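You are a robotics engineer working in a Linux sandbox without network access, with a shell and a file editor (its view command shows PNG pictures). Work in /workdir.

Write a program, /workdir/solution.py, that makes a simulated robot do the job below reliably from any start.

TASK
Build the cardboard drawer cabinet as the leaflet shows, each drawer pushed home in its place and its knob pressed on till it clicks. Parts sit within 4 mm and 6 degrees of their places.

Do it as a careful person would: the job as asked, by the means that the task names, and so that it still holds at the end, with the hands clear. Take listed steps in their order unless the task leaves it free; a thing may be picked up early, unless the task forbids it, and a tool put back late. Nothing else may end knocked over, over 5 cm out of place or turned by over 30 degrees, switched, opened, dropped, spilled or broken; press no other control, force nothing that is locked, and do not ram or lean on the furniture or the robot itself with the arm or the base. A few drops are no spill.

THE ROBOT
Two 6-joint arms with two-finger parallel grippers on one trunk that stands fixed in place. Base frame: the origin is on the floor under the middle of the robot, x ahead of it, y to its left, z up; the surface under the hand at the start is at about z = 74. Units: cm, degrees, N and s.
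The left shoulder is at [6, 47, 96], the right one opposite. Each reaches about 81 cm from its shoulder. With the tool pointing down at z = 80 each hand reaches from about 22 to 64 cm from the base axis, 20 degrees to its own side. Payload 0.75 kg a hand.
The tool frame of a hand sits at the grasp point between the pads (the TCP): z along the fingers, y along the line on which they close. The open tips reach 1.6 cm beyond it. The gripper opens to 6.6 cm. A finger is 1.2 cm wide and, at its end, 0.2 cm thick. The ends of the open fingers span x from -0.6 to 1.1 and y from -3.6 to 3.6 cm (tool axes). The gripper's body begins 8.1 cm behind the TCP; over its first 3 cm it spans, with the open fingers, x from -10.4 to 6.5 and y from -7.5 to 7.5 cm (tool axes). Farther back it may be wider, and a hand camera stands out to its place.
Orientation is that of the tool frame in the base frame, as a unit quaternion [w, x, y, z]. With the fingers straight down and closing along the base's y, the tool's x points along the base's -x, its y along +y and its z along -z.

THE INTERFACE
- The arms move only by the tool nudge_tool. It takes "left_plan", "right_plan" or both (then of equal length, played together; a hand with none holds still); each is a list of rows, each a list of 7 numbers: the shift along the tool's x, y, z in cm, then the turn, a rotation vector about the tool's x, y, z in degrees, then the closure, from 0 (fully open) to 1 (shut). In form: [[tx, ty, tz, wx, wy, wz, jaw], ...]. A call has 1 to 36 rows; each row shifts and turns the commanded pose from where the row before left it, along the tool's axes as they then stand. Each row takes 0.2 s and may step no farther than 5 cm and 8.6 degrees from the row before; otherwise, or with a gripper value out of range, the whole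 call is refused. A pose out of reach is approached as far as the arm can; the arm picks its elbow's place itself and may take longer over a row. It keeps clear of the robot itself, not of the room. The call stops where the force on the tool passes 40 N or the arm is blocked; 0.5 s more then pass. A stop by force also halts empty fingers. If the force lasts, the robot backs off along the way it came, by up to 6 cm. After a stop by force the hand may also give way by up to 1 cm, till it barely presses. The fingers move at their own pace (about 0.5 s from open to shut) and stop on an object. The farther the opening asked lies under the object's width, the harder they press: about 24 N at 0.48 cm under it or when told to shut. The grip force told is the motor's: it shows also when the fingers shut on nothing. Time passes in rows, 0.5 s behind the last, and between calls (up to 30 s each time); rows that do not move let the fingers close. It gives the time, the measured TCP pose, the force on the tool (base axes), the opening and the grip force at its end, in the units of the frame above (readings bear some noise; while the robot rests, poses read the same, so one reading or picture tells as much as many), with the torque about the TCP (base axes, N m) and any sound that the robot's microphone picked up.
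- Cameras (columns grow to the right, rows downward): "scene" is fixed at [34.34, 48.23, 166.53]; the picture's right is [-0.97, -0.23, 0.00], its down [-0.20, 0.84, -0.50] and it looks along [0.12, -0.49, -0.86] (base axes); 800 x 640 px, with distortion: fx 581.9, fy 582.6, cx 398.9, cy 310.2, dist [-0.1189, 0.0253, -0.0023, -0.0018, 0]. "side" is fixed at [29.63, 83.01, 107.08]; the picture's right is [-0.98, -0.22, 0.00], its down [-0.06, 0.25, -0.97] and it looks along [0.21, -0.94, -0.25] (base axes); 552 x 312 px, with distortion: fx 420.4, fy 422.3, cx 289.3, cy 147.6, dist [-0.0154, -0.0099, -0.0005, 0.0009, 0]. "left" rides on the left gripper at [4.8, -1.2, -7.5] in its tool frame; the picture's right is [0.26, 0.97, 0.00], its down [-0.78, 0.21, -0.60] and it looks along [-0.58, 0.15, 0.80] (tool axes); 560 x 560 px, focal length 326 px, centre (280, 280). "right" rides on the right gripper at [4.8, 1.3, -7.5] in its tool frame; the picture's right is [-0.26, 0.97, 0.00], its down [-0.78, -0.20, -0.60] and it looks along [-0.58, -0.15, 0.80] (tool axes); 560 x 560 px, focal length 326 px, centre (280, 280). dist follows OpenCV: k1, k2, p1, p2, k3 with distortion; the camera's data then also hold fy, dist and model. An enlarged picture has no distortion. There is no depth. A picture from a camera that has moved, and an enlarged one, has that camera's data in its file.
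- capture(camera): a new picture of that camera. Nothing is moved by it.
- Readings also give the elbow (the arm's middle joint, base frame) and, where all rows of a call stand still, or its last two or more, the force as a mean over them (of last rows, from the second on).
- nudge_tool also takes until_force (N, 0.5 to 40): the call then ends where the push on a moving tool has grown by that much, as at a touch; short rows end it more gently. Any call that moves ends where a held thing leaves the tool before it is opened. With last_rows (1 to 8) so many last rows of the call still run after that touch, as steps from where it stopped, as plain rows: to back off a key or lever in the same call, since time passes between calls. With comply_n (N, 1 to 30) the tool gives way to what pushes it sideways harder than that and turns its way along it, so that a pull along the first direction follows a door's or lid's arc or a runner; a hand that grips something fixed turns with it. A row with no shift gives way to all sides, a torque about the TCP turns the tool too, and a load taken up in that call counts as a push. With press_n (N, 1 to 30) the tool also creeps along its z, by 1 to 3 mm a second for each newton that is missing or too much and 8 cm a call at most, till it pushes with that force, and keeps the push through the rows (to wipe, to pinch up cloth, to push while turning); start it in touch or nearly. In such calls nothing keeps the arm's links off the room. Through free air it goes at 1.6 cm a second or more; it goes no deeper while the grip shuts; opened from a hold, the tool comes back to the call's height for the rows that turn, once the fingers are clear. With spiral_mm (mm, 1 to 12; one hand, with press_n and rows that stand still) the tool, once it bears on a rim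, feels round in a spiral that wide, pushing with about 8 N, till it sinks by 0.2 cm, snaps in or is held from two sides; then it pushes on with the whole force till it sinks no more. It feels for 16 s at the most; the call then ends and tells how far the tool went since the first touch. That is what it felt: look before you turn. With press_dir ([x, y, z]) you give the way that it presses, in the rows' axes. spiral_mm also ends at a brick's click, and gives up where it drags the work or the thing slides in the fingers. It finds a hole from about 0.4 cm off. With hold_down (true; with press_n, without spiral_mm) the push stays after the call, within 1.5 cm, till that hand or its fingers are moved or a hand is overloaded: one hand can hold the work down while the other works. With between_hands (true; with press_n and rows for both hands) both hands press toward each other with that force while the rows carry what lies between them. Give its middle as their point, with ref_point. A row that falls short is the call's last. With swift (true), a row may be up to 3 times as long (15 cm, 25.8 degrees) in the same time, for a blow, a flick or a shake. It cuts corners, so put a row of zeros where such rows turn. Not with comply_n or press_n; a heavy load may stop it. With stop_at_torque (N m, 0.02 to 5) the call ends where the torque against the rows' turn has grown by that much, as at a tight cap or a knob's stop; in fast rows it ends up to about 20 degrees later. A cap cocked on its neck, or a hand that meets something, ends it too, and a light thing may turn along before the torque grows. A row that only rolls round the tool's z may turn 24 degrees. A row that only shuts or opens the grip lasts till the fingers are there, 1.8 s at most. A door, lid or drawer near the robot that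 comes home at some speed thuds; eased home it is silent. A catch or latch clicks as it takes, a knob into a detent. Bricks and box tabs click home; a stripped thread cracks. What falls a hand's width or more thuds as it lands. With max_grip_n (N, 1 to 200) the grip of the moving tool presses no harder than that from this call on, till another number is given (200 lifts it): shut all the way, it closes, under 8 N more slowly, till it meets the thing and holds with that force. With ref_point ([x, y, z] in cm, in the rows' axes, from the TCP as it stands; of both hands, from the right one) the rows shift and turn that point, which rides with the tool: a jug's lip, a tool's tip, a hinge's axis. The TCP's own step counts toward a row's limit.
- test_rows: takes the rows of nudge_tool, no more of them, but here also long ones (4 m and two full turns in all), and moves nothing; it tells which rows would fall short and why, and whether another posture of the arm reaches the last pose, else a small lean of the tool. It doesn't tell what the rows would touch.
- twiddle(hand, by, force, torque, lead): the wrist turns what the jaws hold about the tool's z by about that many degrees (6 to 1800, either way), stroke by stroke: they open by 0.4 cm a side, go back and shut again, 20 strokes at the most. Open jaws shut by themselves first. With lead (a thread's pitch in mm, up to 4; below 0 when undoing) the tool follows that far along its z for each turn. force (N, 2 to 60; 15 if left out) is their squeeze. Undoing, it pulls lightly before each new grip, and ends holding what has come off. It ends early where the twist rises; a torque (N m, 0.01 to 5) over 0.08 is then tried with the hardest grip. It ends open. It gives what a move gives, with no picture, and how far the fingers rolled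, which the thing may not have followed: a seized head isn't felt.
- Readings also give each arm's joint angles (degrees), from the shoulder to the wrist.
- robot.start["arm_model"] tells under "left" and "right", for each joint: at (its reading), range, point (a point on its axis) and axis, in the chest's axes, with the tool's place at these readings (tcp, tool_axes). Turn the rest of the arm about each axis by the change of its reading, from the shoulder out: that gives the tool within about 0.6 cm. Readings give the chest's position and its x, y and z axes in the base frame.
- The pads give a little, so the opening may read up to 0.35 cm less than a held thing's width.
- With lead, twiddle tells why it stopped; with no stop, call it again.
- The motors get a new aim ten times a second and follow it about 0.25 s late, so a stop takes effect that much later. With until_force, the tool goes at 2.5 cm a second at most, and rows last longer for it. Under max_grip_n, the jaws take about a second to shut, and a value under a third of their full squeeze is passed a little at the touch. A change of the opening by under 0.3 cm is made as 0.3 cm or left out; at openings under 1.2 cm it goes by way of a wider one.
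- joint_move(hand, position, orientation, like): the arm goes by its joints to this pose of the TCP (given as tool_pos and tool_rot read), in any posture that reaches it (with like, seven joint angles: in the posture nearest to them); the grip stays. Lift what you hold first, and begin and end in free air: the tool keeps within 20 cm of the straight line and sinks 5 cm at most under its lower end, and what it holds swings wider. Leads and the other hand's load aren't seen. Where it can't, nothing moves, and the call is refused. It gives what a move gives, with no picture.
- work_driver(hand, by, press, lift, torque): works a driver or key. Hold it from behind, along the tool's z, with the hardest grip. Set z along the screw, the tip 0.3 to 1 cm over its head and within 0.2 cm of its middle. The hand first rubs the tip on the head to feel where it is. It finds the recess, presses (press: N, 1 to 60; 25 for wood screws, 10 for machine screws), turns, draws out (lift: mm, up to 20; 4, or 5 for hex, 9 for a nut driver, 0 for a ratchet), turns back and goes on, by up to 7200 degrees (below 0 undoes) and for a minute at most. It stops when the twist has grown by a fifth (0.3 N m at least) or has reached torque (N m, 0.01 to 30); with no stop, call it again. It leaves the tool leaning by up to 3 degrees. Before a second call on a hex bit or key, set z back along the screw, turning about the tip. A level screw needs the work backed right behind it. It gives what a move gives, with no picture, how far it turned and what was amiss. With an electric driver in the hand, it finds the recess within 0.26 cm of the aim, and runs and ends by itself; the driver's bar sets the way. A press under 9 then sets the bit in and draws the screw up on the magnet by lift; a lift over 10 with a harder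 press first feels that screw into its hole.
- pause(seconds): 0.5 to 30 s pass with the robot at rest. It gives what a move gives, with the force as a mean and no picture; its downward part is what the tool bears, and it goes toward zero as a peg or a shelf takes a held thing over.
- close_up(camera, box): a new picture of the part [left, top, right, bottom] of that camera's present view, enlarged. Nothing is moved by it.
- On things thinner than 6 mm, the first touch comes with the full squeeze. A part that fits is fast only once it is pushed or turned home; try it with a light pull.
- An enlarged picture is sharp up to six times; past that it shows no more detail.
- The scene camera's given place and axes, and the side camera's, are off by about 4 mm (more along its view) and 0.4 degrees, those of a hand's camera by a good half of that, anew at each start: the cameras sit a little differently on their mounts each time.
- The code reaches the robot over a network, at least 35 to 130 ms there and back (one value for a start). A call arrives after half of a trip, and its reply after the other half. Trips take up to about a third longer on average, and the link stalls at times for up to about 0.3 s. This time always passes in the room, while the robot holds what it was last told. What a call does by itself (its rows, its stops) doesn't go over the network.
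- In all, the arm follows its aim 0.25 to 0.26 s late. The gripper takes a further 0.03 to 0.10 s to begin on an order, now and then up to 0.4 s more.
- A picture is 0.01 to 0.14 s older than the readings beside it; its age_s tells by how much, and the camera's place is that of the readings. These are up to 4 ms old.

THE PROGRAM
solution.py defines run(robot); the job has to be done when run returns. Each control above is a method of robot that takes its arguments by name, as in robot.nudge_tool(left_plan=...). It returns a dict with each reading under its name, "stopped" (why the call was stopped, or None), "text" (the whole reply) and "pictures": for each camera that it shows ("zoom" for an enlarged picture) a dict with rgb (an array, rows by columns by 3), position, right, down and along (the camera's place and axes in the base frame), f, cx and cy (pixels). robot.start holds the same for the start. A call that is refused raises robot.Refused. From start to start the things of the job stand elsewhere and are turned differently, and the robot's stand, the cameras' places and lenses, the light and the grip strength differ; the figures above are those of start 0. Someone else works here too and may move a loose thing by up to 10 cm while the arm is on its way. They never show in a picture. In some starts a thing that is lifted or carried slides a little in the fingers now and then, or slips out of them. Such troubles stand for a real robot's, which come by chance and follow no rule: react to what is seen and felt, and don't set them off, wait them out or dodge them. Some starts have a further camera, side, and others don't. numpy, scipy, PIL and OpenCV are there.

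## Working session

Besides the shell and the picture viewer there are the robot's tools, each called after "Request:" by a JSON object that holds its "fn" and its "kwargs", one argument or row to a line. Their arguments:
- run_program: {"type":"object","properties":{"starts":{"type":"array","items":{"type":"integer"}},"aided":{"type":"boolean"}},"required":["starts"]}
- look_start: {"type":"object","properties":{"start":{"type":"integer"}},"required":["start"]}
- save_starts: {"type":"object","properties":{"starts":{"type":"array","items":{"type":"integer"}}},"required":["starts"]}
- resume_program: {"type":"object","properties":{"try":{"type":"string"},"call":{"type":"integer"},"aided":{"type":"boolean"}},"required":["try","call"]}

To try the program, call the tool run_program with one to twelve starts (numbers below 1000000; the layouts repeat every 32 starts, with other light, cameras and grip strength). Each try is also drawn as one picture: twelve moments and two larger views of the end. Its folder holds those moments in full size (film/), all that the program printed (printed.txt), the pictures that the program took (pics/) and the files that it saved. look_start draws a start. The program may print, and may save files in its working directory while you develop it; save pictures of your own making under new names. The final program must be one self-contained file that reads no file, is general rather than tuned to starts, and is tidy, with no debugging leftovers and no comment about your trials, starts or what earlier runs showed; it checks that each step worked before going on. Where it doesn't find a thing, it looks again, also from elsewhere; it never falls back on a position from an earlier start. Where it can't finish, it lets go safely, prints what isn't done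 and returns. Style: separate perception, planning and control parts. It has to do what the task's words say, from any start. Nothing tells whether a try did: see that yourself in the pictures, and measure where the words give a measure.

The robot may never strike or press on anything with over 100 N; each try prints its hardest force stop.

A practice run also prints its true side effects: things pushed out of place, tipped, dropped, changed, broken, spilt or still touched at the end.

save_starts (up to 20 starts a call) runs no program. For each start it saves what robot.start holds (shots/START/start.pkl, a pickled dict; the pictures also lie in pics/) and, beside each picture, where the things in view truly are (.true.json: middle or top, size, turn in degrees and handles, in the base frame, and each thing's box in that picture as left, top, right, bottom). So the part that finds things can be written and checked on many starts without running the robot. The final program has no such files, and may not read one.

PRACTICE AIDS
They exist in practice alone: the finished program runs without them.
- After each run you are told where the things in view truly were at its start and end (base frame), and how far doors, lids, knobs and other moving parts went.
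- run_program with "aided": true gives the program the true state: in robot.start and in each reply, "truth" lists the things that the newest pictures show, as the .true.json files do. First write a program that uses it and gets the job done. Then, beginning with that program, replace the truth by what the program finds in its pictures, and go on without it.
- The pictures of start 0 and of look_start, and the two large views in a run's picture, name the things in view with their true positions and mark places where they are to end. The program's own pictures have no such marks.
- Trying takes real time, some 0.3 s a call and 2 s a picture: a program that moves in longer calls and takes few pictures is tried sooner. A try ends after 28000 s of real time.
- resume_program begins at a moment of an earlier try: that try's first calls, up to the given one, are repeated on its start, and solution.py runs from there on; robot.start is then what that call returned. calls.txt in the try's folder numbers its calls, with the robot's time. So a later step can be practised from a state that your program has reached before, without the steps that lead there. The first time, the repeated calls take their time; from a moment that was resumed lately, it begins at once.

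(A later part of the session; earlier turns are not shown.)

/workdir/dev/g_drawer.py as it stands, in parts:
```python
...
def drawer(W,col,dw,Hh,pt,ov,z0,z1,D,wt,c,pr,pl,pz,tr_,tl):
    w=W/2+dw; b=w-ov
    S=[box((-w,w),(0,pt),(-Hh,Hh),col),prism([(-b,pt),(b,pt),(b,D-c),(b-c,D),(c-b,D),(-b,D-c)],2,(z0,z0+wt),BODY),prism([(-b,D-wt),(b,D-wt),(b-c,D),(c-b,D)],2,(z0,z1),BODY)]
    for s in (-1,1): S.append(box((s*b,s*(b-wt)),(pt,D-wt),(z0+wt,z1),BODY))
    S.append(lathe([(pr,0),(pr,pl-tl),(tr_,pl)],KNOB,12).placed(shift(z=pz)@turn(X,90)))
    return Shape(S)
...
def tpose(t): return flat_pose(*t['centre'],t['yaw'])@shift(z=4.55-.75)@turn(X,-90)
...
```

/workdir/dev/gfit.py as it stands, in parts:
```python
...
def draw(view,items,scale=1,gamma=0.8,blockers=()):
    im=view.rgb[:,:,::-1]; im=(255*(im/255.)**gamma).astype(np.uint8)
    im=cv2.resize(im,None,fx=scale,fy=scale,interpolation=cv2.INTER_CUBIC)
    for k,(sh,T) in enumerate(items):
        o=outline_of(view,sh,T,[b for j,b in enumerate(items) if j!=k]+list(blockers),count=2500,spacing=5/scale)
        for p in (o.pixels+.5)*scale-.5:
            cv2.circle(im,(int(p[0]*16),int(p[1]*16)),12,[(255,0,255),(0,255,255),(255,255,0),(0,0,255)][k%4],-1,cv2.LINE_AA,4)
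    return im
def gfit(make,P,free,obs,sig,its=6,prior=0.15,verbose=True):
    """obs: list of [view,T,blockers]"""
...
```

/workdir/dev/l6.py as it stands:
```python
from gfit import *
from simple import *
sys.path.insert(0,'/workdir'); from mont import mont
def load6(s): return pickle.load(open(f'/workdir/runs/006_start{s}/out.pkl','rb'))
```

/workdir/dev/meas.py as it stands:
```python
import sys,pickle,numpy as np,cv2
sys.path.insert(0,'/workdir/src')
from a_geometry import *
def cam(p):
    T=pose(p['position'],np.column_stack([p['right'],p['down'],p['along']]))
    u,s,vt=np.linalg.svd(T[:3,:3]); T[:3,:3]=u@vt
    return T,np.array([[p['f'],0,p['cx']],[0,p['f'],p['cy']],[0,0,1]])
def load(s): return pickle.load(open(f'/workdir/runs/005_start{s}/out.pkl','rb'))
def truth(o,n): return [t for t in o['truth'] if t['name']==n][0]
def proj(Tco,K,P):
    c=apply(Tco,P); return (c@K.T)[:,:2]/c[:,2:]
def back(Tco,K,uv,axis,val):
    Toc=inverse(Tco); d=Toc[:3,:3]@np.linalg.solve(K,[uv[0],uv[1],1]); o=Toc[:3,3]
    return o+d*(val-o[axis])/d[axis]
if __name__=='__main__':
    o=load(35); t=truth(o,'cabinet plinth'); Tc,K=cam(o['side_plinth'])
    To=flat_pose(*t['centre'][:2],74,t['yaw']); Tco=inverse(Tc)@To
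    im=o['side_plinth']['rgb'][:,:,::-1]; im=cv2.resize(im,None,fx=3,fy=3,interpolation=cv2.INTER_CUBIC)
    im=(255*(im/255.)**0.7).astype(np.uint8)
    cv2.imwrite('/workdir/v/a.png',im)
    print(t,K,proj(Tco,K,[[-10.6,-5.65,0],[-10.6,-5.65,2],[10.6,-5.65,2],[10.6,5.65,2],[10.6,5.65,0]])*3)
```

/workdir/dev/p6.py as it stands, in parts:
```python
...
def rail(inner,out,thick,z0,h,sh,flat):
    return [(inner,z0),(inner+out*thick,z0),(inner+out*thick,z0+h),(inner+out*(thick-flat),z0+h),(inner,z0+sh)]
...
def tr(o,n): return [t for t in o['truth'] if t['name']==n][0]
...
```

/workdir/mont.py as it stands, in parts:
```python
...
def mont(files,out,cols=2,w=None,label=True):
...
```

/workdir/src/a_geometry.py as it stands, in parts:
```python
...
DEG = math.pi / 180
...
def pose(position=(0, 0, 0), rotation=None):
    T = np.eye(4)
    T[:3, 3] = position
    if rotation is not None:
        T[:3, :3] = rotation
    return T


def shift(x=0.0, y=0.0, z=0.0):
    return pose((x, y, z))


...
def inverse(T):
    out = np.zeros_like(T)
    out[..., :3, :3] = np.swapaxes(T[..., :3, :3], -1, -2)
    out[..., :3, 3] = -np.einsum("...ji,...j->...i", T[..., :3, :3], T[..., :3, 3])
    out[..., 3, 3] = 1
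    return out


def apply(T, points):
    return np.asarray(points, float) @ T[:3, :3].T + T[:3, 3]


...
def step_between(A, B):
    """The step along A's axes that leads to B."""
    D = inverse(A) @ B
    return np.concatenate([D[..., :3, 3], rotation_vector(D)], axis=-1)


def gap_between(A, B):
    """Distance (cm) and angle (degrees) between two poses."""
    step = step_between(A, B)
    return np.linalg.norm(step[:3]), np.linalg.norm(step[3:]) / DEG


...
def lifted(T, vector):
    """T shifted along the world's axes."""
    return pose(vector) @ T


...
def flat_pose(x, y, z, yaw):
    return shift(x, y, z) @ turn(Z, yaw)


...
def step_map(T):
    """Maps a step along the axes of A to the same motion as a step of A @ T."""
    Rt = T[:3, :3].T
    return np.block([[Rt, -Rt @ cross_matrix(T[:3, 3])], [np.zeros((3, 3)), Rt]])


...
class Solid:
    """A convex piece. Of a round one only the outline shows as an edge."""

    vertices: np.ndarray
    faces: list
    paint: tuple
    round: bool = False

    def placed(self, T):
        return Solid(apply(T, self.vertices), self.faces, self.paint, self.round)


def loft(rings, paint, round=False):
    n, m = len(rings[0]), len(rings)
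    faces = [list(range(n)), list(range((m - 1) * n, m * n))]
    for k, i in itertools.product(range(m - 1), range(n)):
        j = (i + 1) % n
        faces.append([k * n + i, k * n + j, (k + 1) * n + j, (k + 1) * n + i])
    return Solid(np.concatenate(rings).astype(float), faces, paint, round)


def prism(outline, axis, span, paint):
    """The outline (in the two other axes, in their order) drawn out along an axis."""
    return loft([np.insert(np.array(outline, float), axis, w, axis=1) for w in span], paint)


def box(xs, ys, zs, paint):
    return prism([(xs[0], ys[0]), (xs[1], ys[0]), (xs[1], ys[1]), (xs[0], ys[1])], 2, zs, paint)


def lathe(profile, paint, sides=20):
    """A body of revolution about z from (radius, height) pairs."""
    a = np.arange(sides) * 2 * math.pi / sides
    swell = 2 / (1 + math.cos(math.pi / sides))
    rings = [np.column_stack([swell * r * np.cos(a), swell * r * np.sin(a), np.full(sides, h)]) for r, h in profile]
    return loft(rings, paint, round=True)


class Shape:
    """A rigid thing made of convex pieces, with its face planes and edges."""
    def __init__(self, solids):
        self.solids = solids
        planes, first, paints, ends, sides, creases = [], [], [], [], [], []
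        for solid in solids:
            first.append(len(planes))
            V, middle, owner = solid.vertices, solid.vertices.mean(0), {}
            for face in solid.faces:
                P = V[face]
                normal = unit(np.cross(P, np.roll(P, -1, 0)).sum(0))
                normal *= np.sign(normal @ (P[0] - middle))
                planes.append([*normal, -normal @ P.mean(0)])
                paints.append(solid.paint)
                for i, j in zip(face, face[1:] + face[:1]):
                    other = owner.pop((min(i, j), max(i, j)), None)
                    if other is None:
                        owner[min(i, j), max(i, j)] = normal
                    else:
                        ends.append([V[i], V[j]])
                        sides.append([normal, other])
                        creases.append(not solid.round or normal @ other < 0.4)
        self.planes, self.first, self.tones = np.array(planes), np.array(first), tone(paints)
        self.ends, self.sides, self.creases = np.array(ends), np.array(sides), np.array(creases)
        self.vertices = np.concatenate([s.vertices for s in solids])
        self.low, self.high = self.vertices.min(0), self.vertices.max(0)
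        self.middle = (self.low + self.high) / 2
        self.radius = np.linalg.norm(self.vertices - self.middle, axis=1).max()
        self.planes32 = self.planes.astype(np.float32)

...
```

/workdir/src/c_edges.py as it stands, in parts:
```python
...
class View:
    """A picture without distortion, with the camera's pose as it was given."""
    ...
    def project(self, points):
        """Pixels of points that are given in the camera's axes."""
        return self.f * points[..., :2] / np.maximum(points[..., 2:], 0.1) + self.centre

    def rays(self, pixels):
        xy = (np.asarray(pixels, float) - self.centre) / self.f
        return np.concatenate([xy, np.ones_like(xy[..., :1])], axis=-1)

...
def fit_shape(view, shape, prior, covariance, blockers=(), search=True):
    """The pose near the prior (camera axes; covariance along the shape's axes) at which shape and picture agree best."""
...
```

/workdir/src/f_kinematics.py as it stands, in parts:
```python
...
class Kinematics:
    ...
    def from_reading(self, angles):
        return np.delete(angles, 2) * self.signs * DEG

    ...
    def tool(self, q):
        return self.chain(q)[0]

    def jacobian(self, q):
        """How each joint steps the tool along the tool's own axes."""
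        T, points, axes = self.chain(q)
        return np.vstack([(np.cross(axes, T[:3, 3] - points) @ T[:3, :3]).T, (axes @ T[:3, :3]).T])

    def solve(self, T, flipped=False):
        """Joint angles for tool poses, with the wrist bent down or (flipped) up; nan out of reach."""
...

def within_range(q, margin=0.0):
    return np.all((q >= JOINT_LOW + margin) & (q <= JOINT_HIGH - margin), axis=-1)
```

View /workdir/v/b.png

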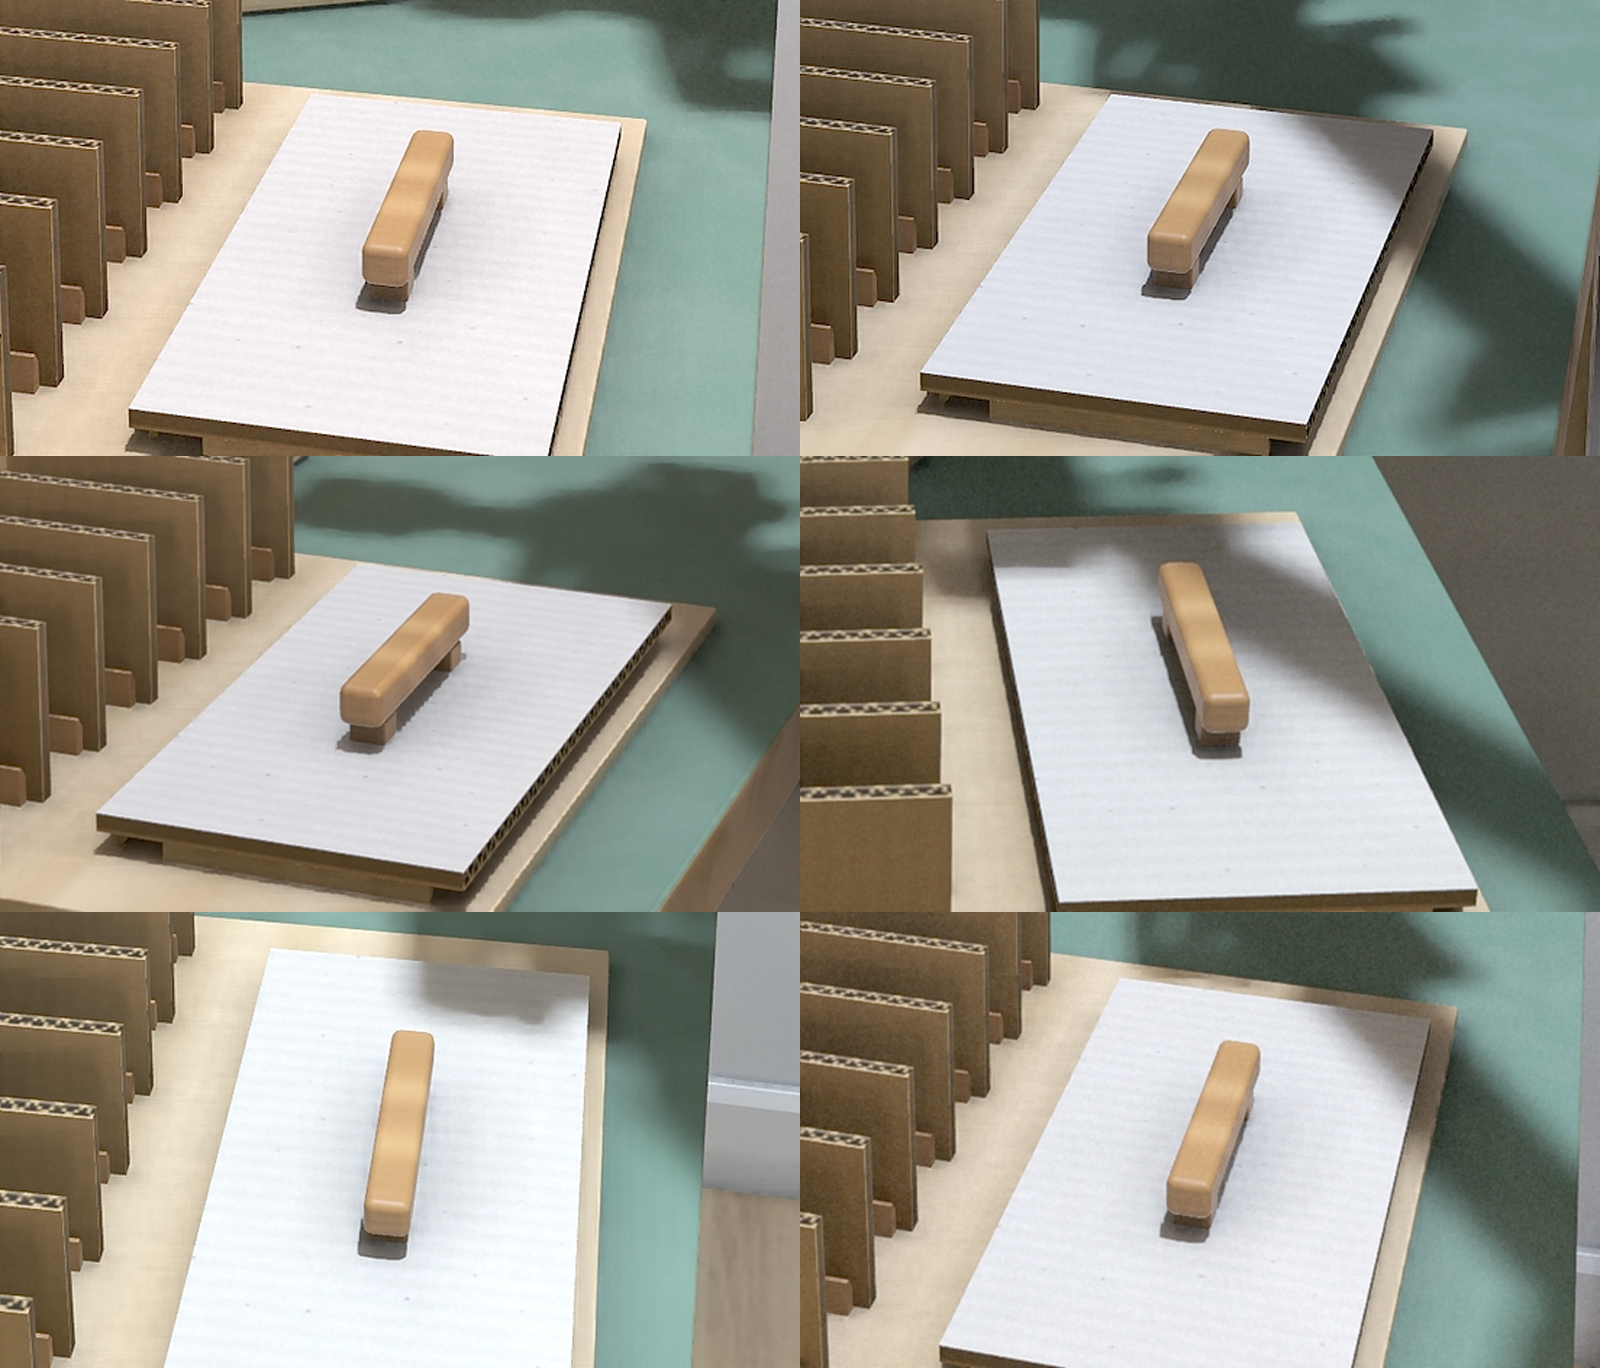

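```bash
cd /workdir/dev && cat > g4.py <<'E'
from p6 import *
from meas import load
def knob(sr,sh,hr,hh,cr,ch):
    return Shape([lathe([(sr,0),(sr,sh)],KNOB),lathe([(hr,sh),(hr,hh-ch),(hr-cr*.3,hh-ch*.3),(hr-cr,hh)],KNOB)])
P=dict(sr=.68,sh=.9,hr=.95,hh=2.0,cr=.3,ch=.3); obs=[]
for s,c,pts in [(35,'side',[(617,230),(558,265),(538,355)]),(12,'scene',[(686,338),(612,428),(453,568)]),(7,'scene',[(682,512)]),(46,'scene',[(742,108),(684,180),(516,286)])]:
    o=load(s); v=View(o[c+'_drawers'],c); G=inverse(v.given)
    import g_drawer as gd
    t=tr(o,'narrow red drawer'); T=G@gd.tpose(t); f=fit_shape(v,gd.drawer(5.5,gd.COL['red'],**gd.P),T,np.diag(np.array([.7,.7,.7,.005,.005,.005])**2)); C=inverse(f.pose@inverse(T)@G)
    for p in pts:
        d=C[:3,:3]@v.rays(np.array(p)*v.size[0]/800); w=C[:3,3]+d*(75.6-C[2,3])/d[2]
        obs.append([v,inverse(C)@shift(w[0],w[1],74.6),[]])
Q=gfit(knob,P,list(P),obs,[.15,.15,.05,.005,.005,.005],its=8)
def crop(o,sh):
    im=draw(o[0],[(sh,o[1])],3); u=(o[0].project(apply(o[1],[0,0,1]))*3).astype(int); return im[max(u[1]-150,0):u[1]+150,max(u[0]-150,0):u[0]+150]
ims=[crop(o,knob(**Q)) for o in obs[:8]]
mont([cv2.resize(i,(300,300)) for i in ims],'/workdir/v/a.png',4,300)
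def roof(W,D,pt,hl,hw,h0,h1,lx0,lx1,lw,uy0,uy1,by,bx,uh):
    S=[box((-W,W),(-D,D),(0,pt),ROOF),box((-hl,hl),(-hw,hw),(h0,h1),KNOB)]
    for s in (-1,1):
        S.append(box((s*lx0,s*lx1),(-lw,lw),(pt,h0),KNOB))
        S.append(prism(rail(by+s*.335,s,.4,0,-uh,.38-uh,.17),0,(-bx,bx),WOOD))
        for x in (-9.6,9.6): S.append(prism(rail(x+s*.335,s,.4,0,-uh,.38-uh,.17),1,(uy0,uy1),WOOD))
    return Shape(S)
P=dict(W=10.6,D=5.65,pt=.6,hl=4.2,hw=.7,h0=1.4,h1=2.7,lx0=2.6,lx1=3.6,lw=.5,uy0=-4.5,uy1=3.6,by=4.48,bx=9.9,uh=.7); obs=[]
for s in (0,1,6,7,12,26,35,46):
    o=load(s); t=tr(o,'cabinet roof')
    for c in ('scene','side'):
        if c+'_roof' not in o: continue
        v=View(o[c+'_roof'],c); G=inverse(v.given)
        f=fit_shape(v,roof(**P),G@flat_pose(*t['centre'],t['yaw'])@shift(z=-1),np.diag(np.array([.7,.7,.7,.005,.005,.015])**2))
        if f.support>.3: obs.append([v,f.pose,[]])
Q=gfit(roof,P,[k for k in P if k not in('W',)],obs,[.2,.2,.2,.005,.005,.01],its=8,prior=.3)
mont([draw(o[0],[(roof(**Q),o[1])],2,.6) for o in obs if o[0].camera=='side'][1:3],'/workdir/v/b.png',1,1100)
mont(['/workdir/v/a.png',cv2.imread('/workdir/v/b.png')[:620]],'/workdir/v/a.png',1,1100,False)
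E
python g4.py
```

```text
support [0.84, 0.82, 0.8, 0.92, 0.87, 0.82, 0.76, 0.73, 0.82, 0.84]
{'sr': '0.611±0.008', 'sh': '0.936±0.022', 'hr': '0.862±0.006', 'hh': '1.878±0.040', 'cr': '0.310±0.090', 'ch': '0.187±0.047'}
support [0.65, 0.49, 0.45, 0.48, 0.54, 0.42, 0.43, 0.48, 0.52, 0.73, 0.54, 0.47, 0.54, 0.49, 0.53]
{'D': '5.663±0.003', 'pt': '0.505±0.006', 'hl': '4.136±0.005', 'hw': '0.671±0.002', 'h0': '1.535±0.010', 'h1': '2.512±0.007', 'lx0': '2.531±0.015', 'lx1': '3.461±0.011', 'lw': '0.531±0.005', 'uy0': '-4.524±0.021', 'uy1': '3.675±0.026', 'by': '4.588±0.006', 'bx': '10.109±0.037', 'uh': '0.768±0.008'}
```

View /workdir/v/a.png

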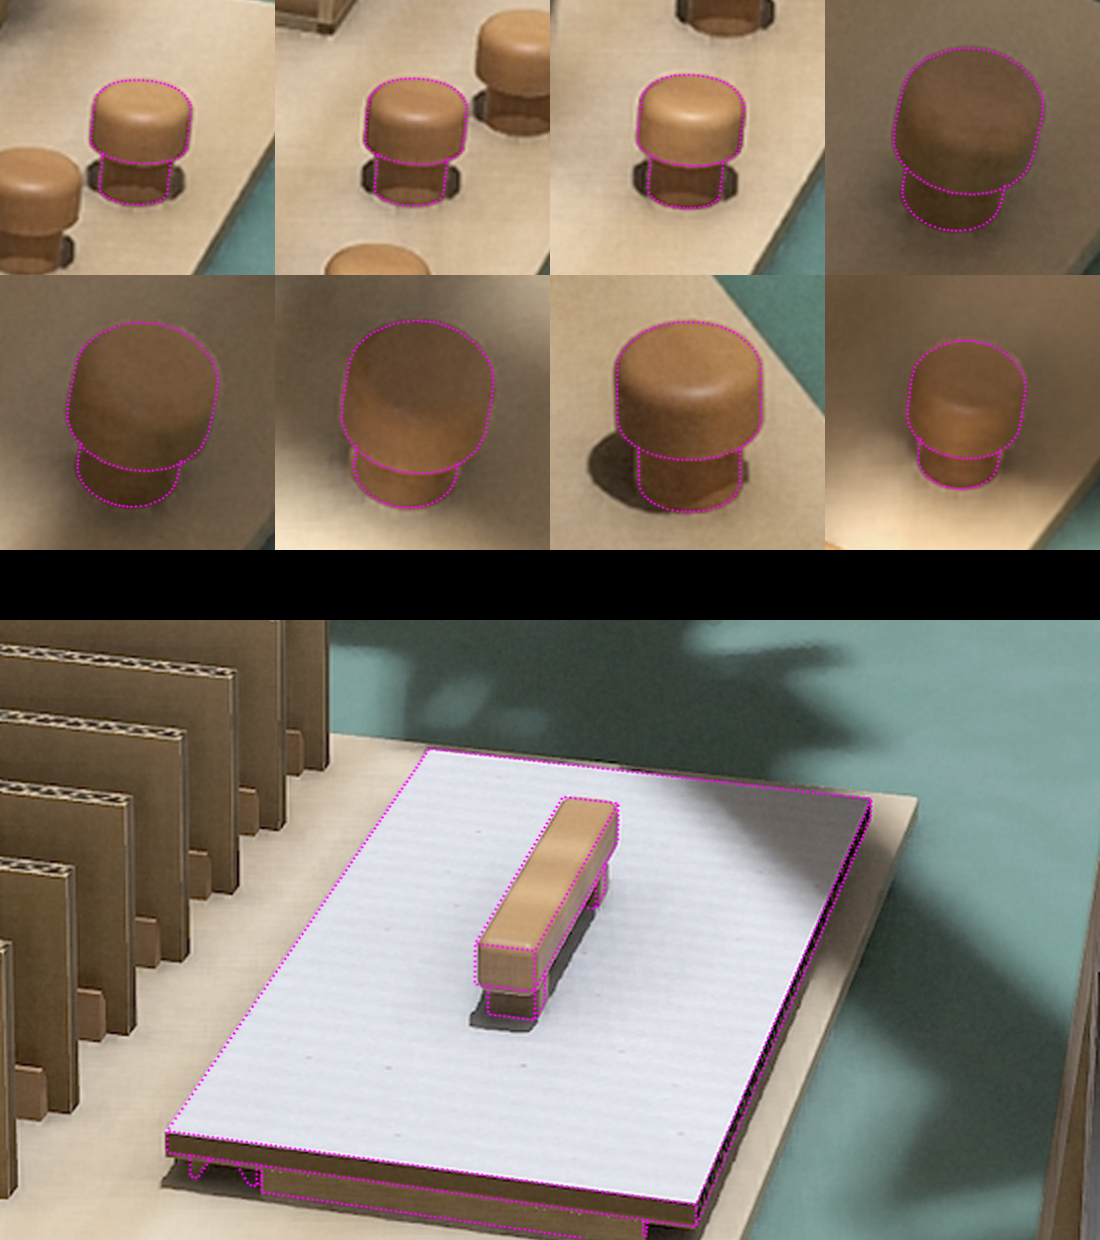

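```bash
cd /workdir && python - <<'E'
import re
s=open('src/a_geometry.py').read()
s=s.replace('''    """A convex piece. Of a round one only the outline shows as an edge."""

    vertices: np.ndarray
    faces: list
    paint: tuple
    round: bool = False

    def placed(self, T):
        return Solid(apply(T, self.vertices), self.faces, self.paint, self.round)
''','''    """A convex piece with a paint for each face. Of a round one only the outline shows as an edge."""

    vertices: np.ndarray
    faces: list
    paints: list
    round: bool = False

    def placed(self, T):
        return Solid(apply(T, self.vertices), self.faces, self.paints, self.round)
''')
s=s.replace('''def loft(rings, paint, round=False):
    n, m''','''def loft(rings, paint, round=False, cap=None):
    """A solid through rings of points; cap is another paint for the last ring's face."""
    n, m''')
s=s.replace("return Solid(np.concatenate(rings).astype(float), faces, paint, round)","return Solid(np.concatenate(rings).astype(float), faces, [paint, cap or paint] + [paint] * (len(faces) - 2), round)")
s=s.replace("def prism(outline, axis, span, paint):","def prism(outline, axis, span, paint, cap=None):").replace("for w in span], paint)","for w in span], paint, cap=cap)")
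s=s.replace("def box(xs, ys, zs, paint):","def box(xs, ys, zs, paint, top=None):").replace("2, zs, paint)","2, zs, paint, top)")
s=s.replace("                paints.append(solid.paint)\n","").replace("            first.append(len(planes))\n","            first.append(len(planes))\n            paints += solid.paints\n")
open('src/a_geometry.py','w').write(s)
E
cat > src/h_control.py <<'E'
from f_kinematics import *  # dev

# =============================================================================
# Control, part 1: driving one arm along joint paths
# =============================================================================

FULL_OPENING = 6.6
ROW_SHIFT, ROW_TURN, ROW_JOINT = 4.4, 7.6 * DEG, 11 * DEG


def read_pose(reply, side):
    w, x, y, z = reply[side + "_tool_rot"]
    return pose(reply[side + "_tool_pos"], Rotation.from_quat([x, y, z, w]).as_matrix())


class Friction:
    """Learns for each joint how far its command has to lead it: a bias, plus a gap in the direction of travel."""

    def __init__(self):
        self.state = np.array([[0, -0.3, 0.1, 0, -0.2, 0], [0.1, 0.7, 0.4, 0.2, 0.25, 0.35]]).T * DEG
        self.doubt = np.array([np.diag([0.3, 0.12]) ** 2 * DEG**2] * 6)

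    def lead(self, sense):
        return self.state[:, 0] + sense * self.state[:, 1]

    def travel(self, angle):
        self.doubt[:, 0, 0] += min(0.012 * angle, 0.4 * DEG) ** 2 + (0.02 * DEG) ** 2
        self.doubt[:, 1, 1] += min(0.002 * angle, 0.05 * DEG) ** 2

    def learn(self, joint, sense, lead):
        h = np.array([1, sense])
        gain = self.doubt[joint] @ h / (h @ self.doubt[joint] @ h + (0.03 * DEG) ** 2)
        self.state[joint] += gain * (lead - h @ self.state[joint])
        self.state[joint, 1] = np.clip(self.state[joint, 1], 0.02 * DEG, 1.1 * DEG)
        self.doubt[joint] -= np.outer(gain, h @ self.doubt[joint])


class Arm:
    """One arm. Joint angles here are those that the motors read."""

    def __init__(self, robot, side):
        self.robot, self.side = robot, side
        self.kinematics = Kinematics(side, robot.start)
        self.friction = Friction()
        self.closure = 0.0
        self.take(robot.start)
        self.rebase()

    def take(self, reply):
        self.read = read_pose(reply, self.side)
        self.q = self.kinematics.refine(self.read, self.kinematics.from_reading(reply[self.side + "_joint angles"]))
        self.opening = reply[self.side + "_opening"]
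        self.force = np.array(reply[self.side + "_ft_force"])

    def rebase(self):
        self.command, self.sense = self.q.copy(), np.zeros(6)
        self.aim = self.read

    def send(self, poses, **options):
        """Commands the poses, one a row; returns the last reply."""
        for first in range(0, len(poses), 36):
            rows = []
            for T in poses[first : first + 36]:
                step, self.aim = step_between(self.aim, T), T
                rows.append([*map(float, step[:3]), *map(float, step[3:] / DEG), float(self.closure)])
            reply = self.robot.nudge_tool(**{self.side + "_plan": rows}, **options)
            self.take(reply)
            if reply["stopped"]:
                self.rebase()
                break
        return reply

    def timed(self, path, pace):
        """Points on a joint path, one a row, that start and end gently; pace is the share of the top speed."""
        fine = [path[:1]] + [np.linspace(a, b, 2 + int(np.abs(b - a).max() / DEG))[1:] for a, b in zip(path, path[1:])]
        fine = np.concatenate(fine)
        poses = self.kinematics.tool(fine)
        steps = step_between(poses[:-1], poses[1:])
        effort = np.max([np.linalg.norm(steps[:, :3], axis=1) / ROW_SHIFT, np.linalg.norm(steps[:, 3:], axis=1) / ROW_TURN, np.abs(np.diff(fine, axis=0)).max(1) / ROW_JOINT], axis=0)
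        clock = np.concatenate([[0], np.cumsum(effort / pace + 1e-9)])
        speeds = np.ones(1)
        while speeds.sum() < clock[-1]:
            rows = np.arange(len(speeds) + 1)
            speeds = np.minimum(1, 0.4 * (1 + np.minimum(rows, rows[::-1])))
        marks = np.cumsum(speeds) / speeds.sum() * clock[-1]
        return np.column_stack([np.interp(marks, clock, joint) for joint in fine.T])

    def follow(self, path, pace=1.0, free=True, rest=1, **options):
        """Goes through the joint angles of the path. In free air the arm's lag teaches the friction model."""
        before = self.q
        points = self.timed(np.array([before, *path]), 0.9 * pace)
        self.friction.travel(np.abs(points[-1] - before).sum())
        commands, last = [], before
        for q in points:
            self.sense = np.clip(self.sense + (q - last) / (0.015 * DEG), -1, 1)
            commands.append(q + self.friction.lead(self.sense))
            last = q
        commands, self.command = self.split([self.command, *commands]), commands[-1]
        reply = self.send(list(self.kinematics.tool(commands + commands[-1:] * rest)), **options)
        if free and not reply["stopped"]:
            for joint in np.flatnonzero(np.abs(self.sense) == 1):
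                stuck = abs(self.q[joint] - before[joint]) < 0.25 * abs(last[joint] - before[joint])
                self.friction.learn(joint, self.sense[joint], self.command[joint] - self.q[joint] + stuck * self.sense[joint] * 0.08 * DEG)
        return reply

    def split(self, commands):
        """The commands after the first, with more put between those that are too far apart for a row."""
        rows = []
        for a, b in zip(commands, commands[1:]):
            distance, angle = gap_between(*self.kinematics.tool([a, b]))
            rows += list(np.linspace(a, b, 2 + int(max(distance / 4.8, angle / 8.3)))[1:])
        return rows

    def settle(self, q, point=(0, 0, 0), within=0.06, tries=4):
        """Corrects the joints until the point (tool axes) and what lies near it are where q puts them."""
        for attempt in range(tries + 1):
            slopes = step_map(shift(*point)) @ self.kinematics.jacobian(q) * np.array([1, 1, 1, 6, 6, 6])[:, None]
            miss = np.linalg.norm(slopes @ (q - self.q))
            if miss < within or attempt == tries:
                break
            matters = np.linalg.norm(slopes, axis=0) * np.abs(q - self.q) > 0.35 * within
            if self.follow([np.where(matters, q, self.q)], rest=1)["stopped"]:
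                break
        return miss

    def grip(self, opening, **options):
        self.closure = float(np.clip(1 - opening / FULL_OPENING, 0, 1))
        return self.send([self.aim], **options)
E
python - <<'E'
s=open('/workdir/src/f_kinematics.py').read()
s=s.replace('''

def within_range(''','''
    def refine(self, T, q):
        """The angles near q that give the pose T; sound also where the wrist is straight."""
        J = self.jacobian(q) * np.array([1, 1, 1, 10, 10, 10])[:, None]
        miss = step_between(self.tool(q), T) * [1, 1, 1, 10, 10, 10]
        return q + np.linalg.solve(J.T @ J + 20 * np.eye(6), J.T @ miss)


def within_range(''')
open('/workdir/src/f_kinematics.py','w').write(s)
E
cat > solution.py <<'E'
import sys,pickle
sys.path.insert(0,'/workdir/dev'); sys.path.insert(0,'/workdir/src')
from h_control import *
from simple import tool
np.set_printoptions(linewidth=200,suppress=True,precision=2)
def run(robot):
    L,R=Arm(robot,'left'),Arm(robot,'right'); K=R.kinematics; log=[]
    rng=np.random.default_rng(1)
    def snap(tag,cam,box=None):
        r=robot.close_up(camera=cam,box=box) if box else robot.capture(camera=cam)
        log.append(dict(tag=tag,cam=cam,pic=list(r['pictures'].values())[0],L=L.read,R=R.read,oL=L.opening,oR=R.opening))
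    def show(tag,q,r=None):
        print(tag,'t',r and r['time_s'],'eq',(R.q-q)/DEG,'exyz',R.read[:3,3]-K.tool(q)[:3,3],'lead',(R.command-R.q)/DEG,R.sense,r and r['stopped'])
    L.follow([L.kinematics.solve(tool((30,40,105),-10,0))])
    print(robot.test_rows(right_plan=[[0,0,1,0,0,0,0]])['text'])
    for i in range(8):
        T=tool((rng.uniform(32,44),rng.uniform(-14,-4),rng.uniform(88,92)),rng.uniform(20,80),rng.uniform(0,20)); q=K.solve(T)
        r=R.follow([q]); show('go',q,r)
        for k in range(4):
            m=R.settle(q,tries=1); show(' settle %.3f'%m,q)
            if m<.06: break
        if i<2:
            r=robot.pause(seconds=4); R.take(r); show(' pause',q,r)
        q2=K.solve(lifted(T,(0,0,-1.5))); r=R.follow([q2],pace=.1); show(' down',q2,r)
        R.follow([K.solve(tool((36,-25,98),30,0))])
    print(R.friction.state.T/DEG)
    for T in (tool((36,-14,96),50,70),tool((36,-14,94),60,75),tool((38,-14,96),30,0)):
        q=K.solve(T,flipped=abs(T[2,2])<.5); print('target',q/DEG); r=R.follow([q]); show('flip',q,r); R.settle(q); show(' settle',q)
    R.follow([K.solve(tool((38,-6,100),50,0))])
    for o in (6.6,4.5,2.5,1.0,0):
        r=R.grip(o); print(o,R.opening,r['time_s'],r['right_grip_force']); snap('open','right')
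    R.grip(6.6)
    L.follow([L.kinematics.solve(tool((38,14,104),-75,55))]); 
    for az in (50,0,-45,-90,90,135):
        R.follow([K.solve(tool((38,-6,98),az,0))]); snap('body','left')
        for c in ('scene','side'):
            p=robot.start['pictures'][c]; C=np.column_stack([p['right'],p['down'],p['along']]); x=C.T@(R.read[:3,3]+[0,0,10]-p['position']); u=p['f']*x[:2]/x[2]+[p['cx'],p['cy']]; w=p['f']*17/x[2]
            try: snap('body',c,[int(max(u[0]-w,0)),int(max(u[1]-w,0)),int(min(u[0]+w,p['rgb'].shape[1])),int(min(u[1]+w,p['rgb'].shape[0]))])
            except Exception as e: print(e)
    pickle.dump(log,open('out.pkl','wb'))
E
```

```text
(no output)
```

Request:
{"fn": "run_program", "kwargs": {
  "starts": [0,19],
  "aided": true
}}

```text
start 0: the program ran to its end; ended at 146 s after 110 calls; force stops 0; side effects: none; picture: runs/007_start0/film.png
truly, at the start (base frame, cm): cabinet plinth middle [54.2, -1.8, 75.7], turned 26.0 degrees; cabinet wall middle [53.8, 36.9, 77.4], turned -90.0 degrees; cabinet wall middle [53.8, 33.0, 77.4], turned -90.0 degrees; cabinet wall middle [53.8, 29.1, 77.4], turned -90.0 degrees; cabinet wall middle [53.8, 25.2, 77.4], turned -90.0 degrees; cabinet wall middle [53.8, 21.3, 77.4], turned -90.0 degrees; cabinet wall middle [53.8, 17.4, 77.4], turned -90.0 degrees; cabinet wall middle [53.8, 13.5, 77.4], turned -90.0 degrees; cabinet back middle [63.8, 25.2, 80.5], turned -90.0 degrees; cabinet deck middle [64.1, -28.7, 75.8], turned 102.0 degrees; cabinet roof middle [40.7, 25.2, 76.3], turned -90.0 degrees; wide blue drawer middle [50.9, -39.8, 79.1], turned -88.0 degrees; wide green drawer middle [50.4, -27.8, 79.1], turned -88.0 degrees; narrow red drawer middle [42.6, -34.1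, 79.1], turned -88.0 degrees; narrow yellow drawer middle [45.7, -50.2, 78.8], turned -170.0 degrees; narrow white drawer middle [42.3, -23.3, 79.1], turned -127.0 degrees
truly, at the end (base frame, cm): cabinet plinth middle [54.2, -1.8, 75.7], turned 26.0 degrees; cabinet wall middle [53.8, 36.9, 77.4], turned -90.0 degrees; cabinet wall middle [53.8, 33.0, 77.4], turned -90.0 degrees; cabinet wall middle [53.8, 29.1, 77.4], turned -90.0 degrees; cabinet wall middle [53.8, 25.2, 77.4], turned -90.0 degrees; cabinet wall middle [53.8, 21.3, 77.4], turned -90.0 degrees; cabinet wall middle [53.8, 17.4, 77.4], turned -90.0 degrees; cabinet wall middle [53.8, 13.5, 77.4], turned -90.0 degrees; cabinet back middle [63.8, 25.2, 80.5], turned -90.0 degrees; cabinet deck middle [64.1, -28.7, 75.8], turned 102.0 degrees; cabinet roof middle [40.7, 25.2, 76.3], turned -90.0 degrees; wide blue drawer middle [50.9, -39.8, 79.1], turned -88.0 degrees; wide green drawer middle [50.4, -27.8, 79.1], turned -88.0 degrees; narrow red drawer middle [42.6, -34.1, 79.1], turned -88.0 degrees; narrow yellow drawer middle [45.7, -50.2, 78.8], turned -170.0 degrees; narrow white drawer middle [42.3, -23.3, 79.1], turned -127.0 degrees
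] None
 settle 0.185 t None eq [ 0.06 -0.22 -0.    0.03  0.23  0.14] exyz [-0.08  0.    0.17] lead [ 0.06 -1.23  0.53  0.52 -0.47 -0.08] [ 1. -1.  1. -1. -1.  1.] None
 down t 82.7 eq [-0.2  -0.06 -0.07  0.18 -0.06 -0.3 ] exyz [ 0.14 -0.03  0.1 ] lead [-0.03  0.31  0.6   0.57 -0.33 -0.1 ] [-1.  1.  1.  1. -1. -1.] None
go t 87.1 eq [-0.37  0.19  0.33 -0.19  0.2  -0.05] exyz [ 0.06 -0.46 -0.33] lead [ 0.34  0.55 -0.58  0.42 -0.3  -0.38] [ 1.  1. -1. -1. -1. -1.] None
 settle 0.303 t None eq [ 0.09  0.08 -0.43  0.18 -0.02 -0.2 ] exyz [0.06 0.24 0.16] lead [ 0.25 -1.06 -0.15  0.43 -0.28 -0.22] [ 1. -1. -1.  1. -1. -1.] None
 settle 0.265 t None eq [ 0.1   0.07 -0.42 -0.06  0.01  0.13] exyz [0.1  0.18 0.16] lead [-0.02 -1.12  0.77  0.45 -0.31 -0.15] [-1. -1.  1. -1. -1.  1.] None
 settle 0.418 t None eq [-0.12 -0.04  0.69 -0.06 -0.28 -0.09] exyz [-0.1  -0.26 -0.31] lead [ 0.03 -1.11  0.14  0.43 -0.02  0.07] [-1. -1.  1. -1. -1.  1.] None
 settle 0.215 t None eq [ 0.18  0.17  0.02 -0.08  0.11  0.2 ] exyz [-0.14  0.05 -0.15] lead [ 0.12  0.35 -0.45  0.45 -0.12 -0.31] [ 1.  1. -1. -1.  1.  1.] None
 down t 92.9 eq [ 0.05  0.15 -0.12 -0.01  0.15 -0.05] exyz [-0.04  0.02 -0.07] lead [-0.12  0.24  0.54  0.48 -0.31 -0.3 ] [-1.  1.  1.  1. -1. -1.] None
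[[-0.07 -0.09 -0.07  0.24  0.32 -0.01]
 [ 0.13  0.77  0.44  0.02  0.05  0.08]]
target [ 46.08   1.24 138.9   -7.32 -30.3    4.98]
flip t 98.3 eq [ 0.06 -0.11 -0.18  0.64  0.71 -0.76] exyz [ 0.08 -0.05 -0.02] lead [ 0.   -0.75  0.55 -0.42 -0.44  0.67] [ 1. -1.  1. -1. -1. -1.] None
 settle t None eq [ 0.09  0.01  0.2  -0.44 -0.18  0.43] exyz [-0.18  0.04 -0.09] lead [ 0.12 -0.84  0.28  0.09 -0.03  0.39] [ 1. -1.  1. -1.  1.  1.] None
target [ 38.69   8.62 139.91 -29.03 -46.33  15.2 ]
flip t 103.7 eq [ 0.25  0.23 -0.11  0.66 -0.05 -0.33] exyz [ 0.04  0.1  -0.05] lead [-0.29  0.01  0.47 -0.76 -0.26  0.95] [-1.  1.  1. -1. -1.  1.] None
 settle t None eq [ 0.04 -0.08 -0.16 -0.    0.14  0.36] exyz [0.05 0.06 0.11] lead [ 0.12  0.52 -0.47  0.06 -0.55  0.19] [ 1.  1. -1.  1. -1. -1.] None
target [45.88 21.39 79.72 -0.   78.88 15.88]
flip t 111.3 eq [ 0.15  0.52 -0.27 -0.43 -0.5   0.68] exyz [ 0.22  0.19 -0.28] lead [-0.01 -0.04 -0.27  0.49  0.22 -0.21] [ 1.  1. -1.  1.  1.  1.] None
 settle t None eq [-0.   -0.   -0.06  0.09  0.03 -0.27] exyz [-0.01  0.03  0.03] lead [ 0.11 -1.3  -0.38  0.32 -0.2  -0.14] [ 1. -1. -1. -1. -1. -1.] None
6.6 6.6 117.7 0.1
4.5 4.51 118.9 0.1
2.5 2.51 119.9 0.2
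1.0 0.99 120.9 0.1
0 0.0 122.0 18.8

start 19: the program ran to its end; ended at 151 s after 112 calls; force stops 0; side effects: none; picture: runs/007_start19/film.png
truly, at the start (base frame, cm): cabinet plinth middle [51.9, -13.7, 75.7], turned -147.0 degrees; cabinet wall middle [47.1, 31.1, 77.4], turned -92.0 degrees; cabinet wall middle [47.0, 27.3, 77.4], turned -92.0 degrees; cabinet wall middle [46.8, 23.4, 77.4], turned -92.0 degrees; cabinet wall middle [46.6, 19.5, 77.4], turned -92.0 degrees; cabinet wall middle [46.5, 15.6, 77.4], turned -92.0 degrees; cabinet wall middle [46.3, 11.7, 77.4], turned -92.0 degrees; cabinet wall middle [46.1, 7.8, 77.4], turned -92.0 degrees; cabinet back middle [56.6, 19.0, 80.5], turned -92.0 degrees; cabinet deck middle [59.6, -45.2, 75.8], turned -63.0 degrees; cabinet roof middle [33.4, 18.6, 76.3], turned -89.0 degrees; wide blue drawer middle [46.3, -47.1, 79.1], turned -90.0 degrees; wide green drawer middle [46.4, -35.1, 79.1], turned -90.0 degrees; narrow red drawer middle [38.3, -41.1, 79.1], turned -90.0 degrees; narrow yellow drawer middle [38.3, -54.8, 79.1], turned -160.0 degrees; narrow white drawer middle [38.4, -31.9, 79.1], turned -90.0 degrees
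truly, at the end (base frame, cm): cabinet plinth middle [51.9, -13.7, 75.7], turned -147.0 degrees; cabinet wall middle [47.1, 31.1, 77.4], turned -92.0 degrees; cabinet wall middle [47.0, 27.3, 77.4], turned -92.0 degrees; cabinet wall middle [46.8, 23.4, 77.4], turned -92.0 degrees; cabinet wall middle [46.6, 19.5, 77.4], turned -92.0 degrees; cabinet wall middle [46.5, 15.6, 77.4], turned -92.0 degrees; cabinet wall middle [46.3, 11.7, 77.4], turned -92.0 degrees; cabinet wall middle [46.1, 7.8, 77.4], turned -92.0 degrees; cabinet back middle [56.6, 19.0, 80.5], turned -92.0 degrees; cabinet deck middle [59.6, -45.2, 75.8], turned -63.0 degrees; cabinet roof middle [33.4, 18.6, 76.3], turned -89.0 degrees; wide blue drawer middle [46.3, -47.1, 79.1], turned -90.0 degrees; wide green drawer middle [46.4, -35.1, 79.1], turned -90.0 degrees; narrow red drawer middle [38.3, -41.1, 79.1], turned -90.0 degrees; narrow yellow drawer middle [38.3, -54.8, 79.1], turned -160.0 degrees; narrow white drawer middle [38.4, -31.9, 79.1], turned -90.0 degrees
 settle 0.150 t None eq [ 0.02 -0.08  0.08 -0.16  0.3  -0.14] exyz [-0.08 -0.12 -0.  ] lead [-0.09 -1.41  0.67  0.64 -0.62 -0.1 ] [-1. -1.  1.  1. -1. -1.] None
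 down t 86.2 eq [-0.13 -0.02  0.18  0.03 -0.08  0.24] exyz [ 0.02 -0.12 -0.07] lead [ 0.04  0.24  0.51  0.61 -0.43 -0.37] [-1.  1.  1.  1. -1. -1.] None
go t 90.6 eq [-0.09  0.72 -0.55 -0.19  0.49 -0.14] exyz [ 0.11 -0.09 -0.35] lead [ 0.28 -0.15  0.23  0.11 -0.89 -0.32] [ 1.  1. -1. -1. -1. -1.] None
 settle 0.189 t None eq [ 0.14  0.03  0.28 -0.17 -0.27 -0.25] exyz [-0.08  0.01 -0.16] lead [ 0.14 -1.75  0.9   0.43 -0.62 -0.2 ] [ 1. -1.  1.  1. -1. -1.] None
 settle 0.063 t None eq [-0.12 -0.16  0.31  0.36 -0.33  0.14] exyz [-0.03 -0.01 -0.01] lead [ 0.03 -1.59 -0.1   0.13 -0.14  0.07] [-1. -1. -1.  1.  1.  1.] None
 settle 0.124 t None eq [-0.04 -0.1  -0.05  0.07  0.15  0.32] exyz [-0.01 -0.02  0.12] lead [ 0.23  0.   -0.02 -0.04 -0.23 -0.1 ] [ 1.  1. -1. -1.  1.  1.] None
 settle 0.117 t None eq [-0.08  0.    0.09 -0.03 -0.32  0.09] exyz [ 0.1  -0.02 -0.04] lead [ 0.3  -0.03  0.76  0.01 -0.41 -0.38] [ 1.  1.  1. -1. -1. -1.] None
 down t 96.6 eq [ 0.16 -0.21  0.24 -0.2  -0.18  0.12] exyz [-0.08  0.03  0.07] lead [ 0.09  0.19  0.55  0.47 -0.33 -0.47] [ 1.  1.  1.  1. -1. -1.] None
[[ 0.08 -0.28  0.1  -0.12 -0.24  0.16]
 [ 0.09  0.8   0.41  0.15  0.19  0.17]]
target [ 46.09   1.28 138.85  -7.29 -30.29   4.97]
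flip t 102.0 eq [ 0.17 -0.47  0.01  0.43  0.5  -0.83] exyz [-0.07 -0.02  0.2 ] lead [ 0.   -0.61  0.5  -0.7  -0.93  0.82] [ 1. -1.  1. -1. -1. -1.] None
 settle t None eq [-0.05 -0.06 -0.11 -0.19  0.16  0.23] exyz [0.03 0.02 0.06] lead [ 0.23  0.13  0.54 -0.16 -0.56  0.44] [ 1.  1.  1. -1. -1. -1.] None
target [ 38.71   8.65 139.86 -29.01 -46.31  15.2 ]
flip t 107.6 eq [ 0.09 -0.29 -0.   -0.42  0.38  0.6 ] exyz [-0.12  0.05  0.07] lead [-0.02  0.46  0.52  0.21 -0.91 -0.  ] [-1.  1.  1. -1. -1.  1.] None
 settle t None eq [-0.03  0.03  0.03 -0.06 -0.36  0.22] exyz [-0.02  0.02  0.07] lead [ 0.39 -0.73  0.45  0.63  0.01 -0.23] [ 1. -1.  1.  1.  1. -1.] None
target [45.89 21.44 79.66 -0.   78.91 15.89]
flip t 115.4 eq [ 0.12  0.12 -0.05  0.39 -0.26 -0.1 ] exyz [-0.09  0.24 -0.07] lead [ 0.27  0.09 -0.28  0.22  0.21 -0.  ] [ 1.  1. -1.  1.  1.  1.] None
 settle t None eq [ 0.04  0.08  0.04 -0.19  0.04 -0.06] exyz [-0.   -0.05 -0.09] lead [-0.26 -1.31  0.68  0.74 -0.67 -0.02] [-1. -1.  1.  1. -1.  1.] None
6.6 6.6 122.0 0.0
4.5 4.49 123.1 0.2
2.5 2.51 124.2 0.1
1.0 0.99 125.3 0.1
0 0.0 126.4 25.5
```

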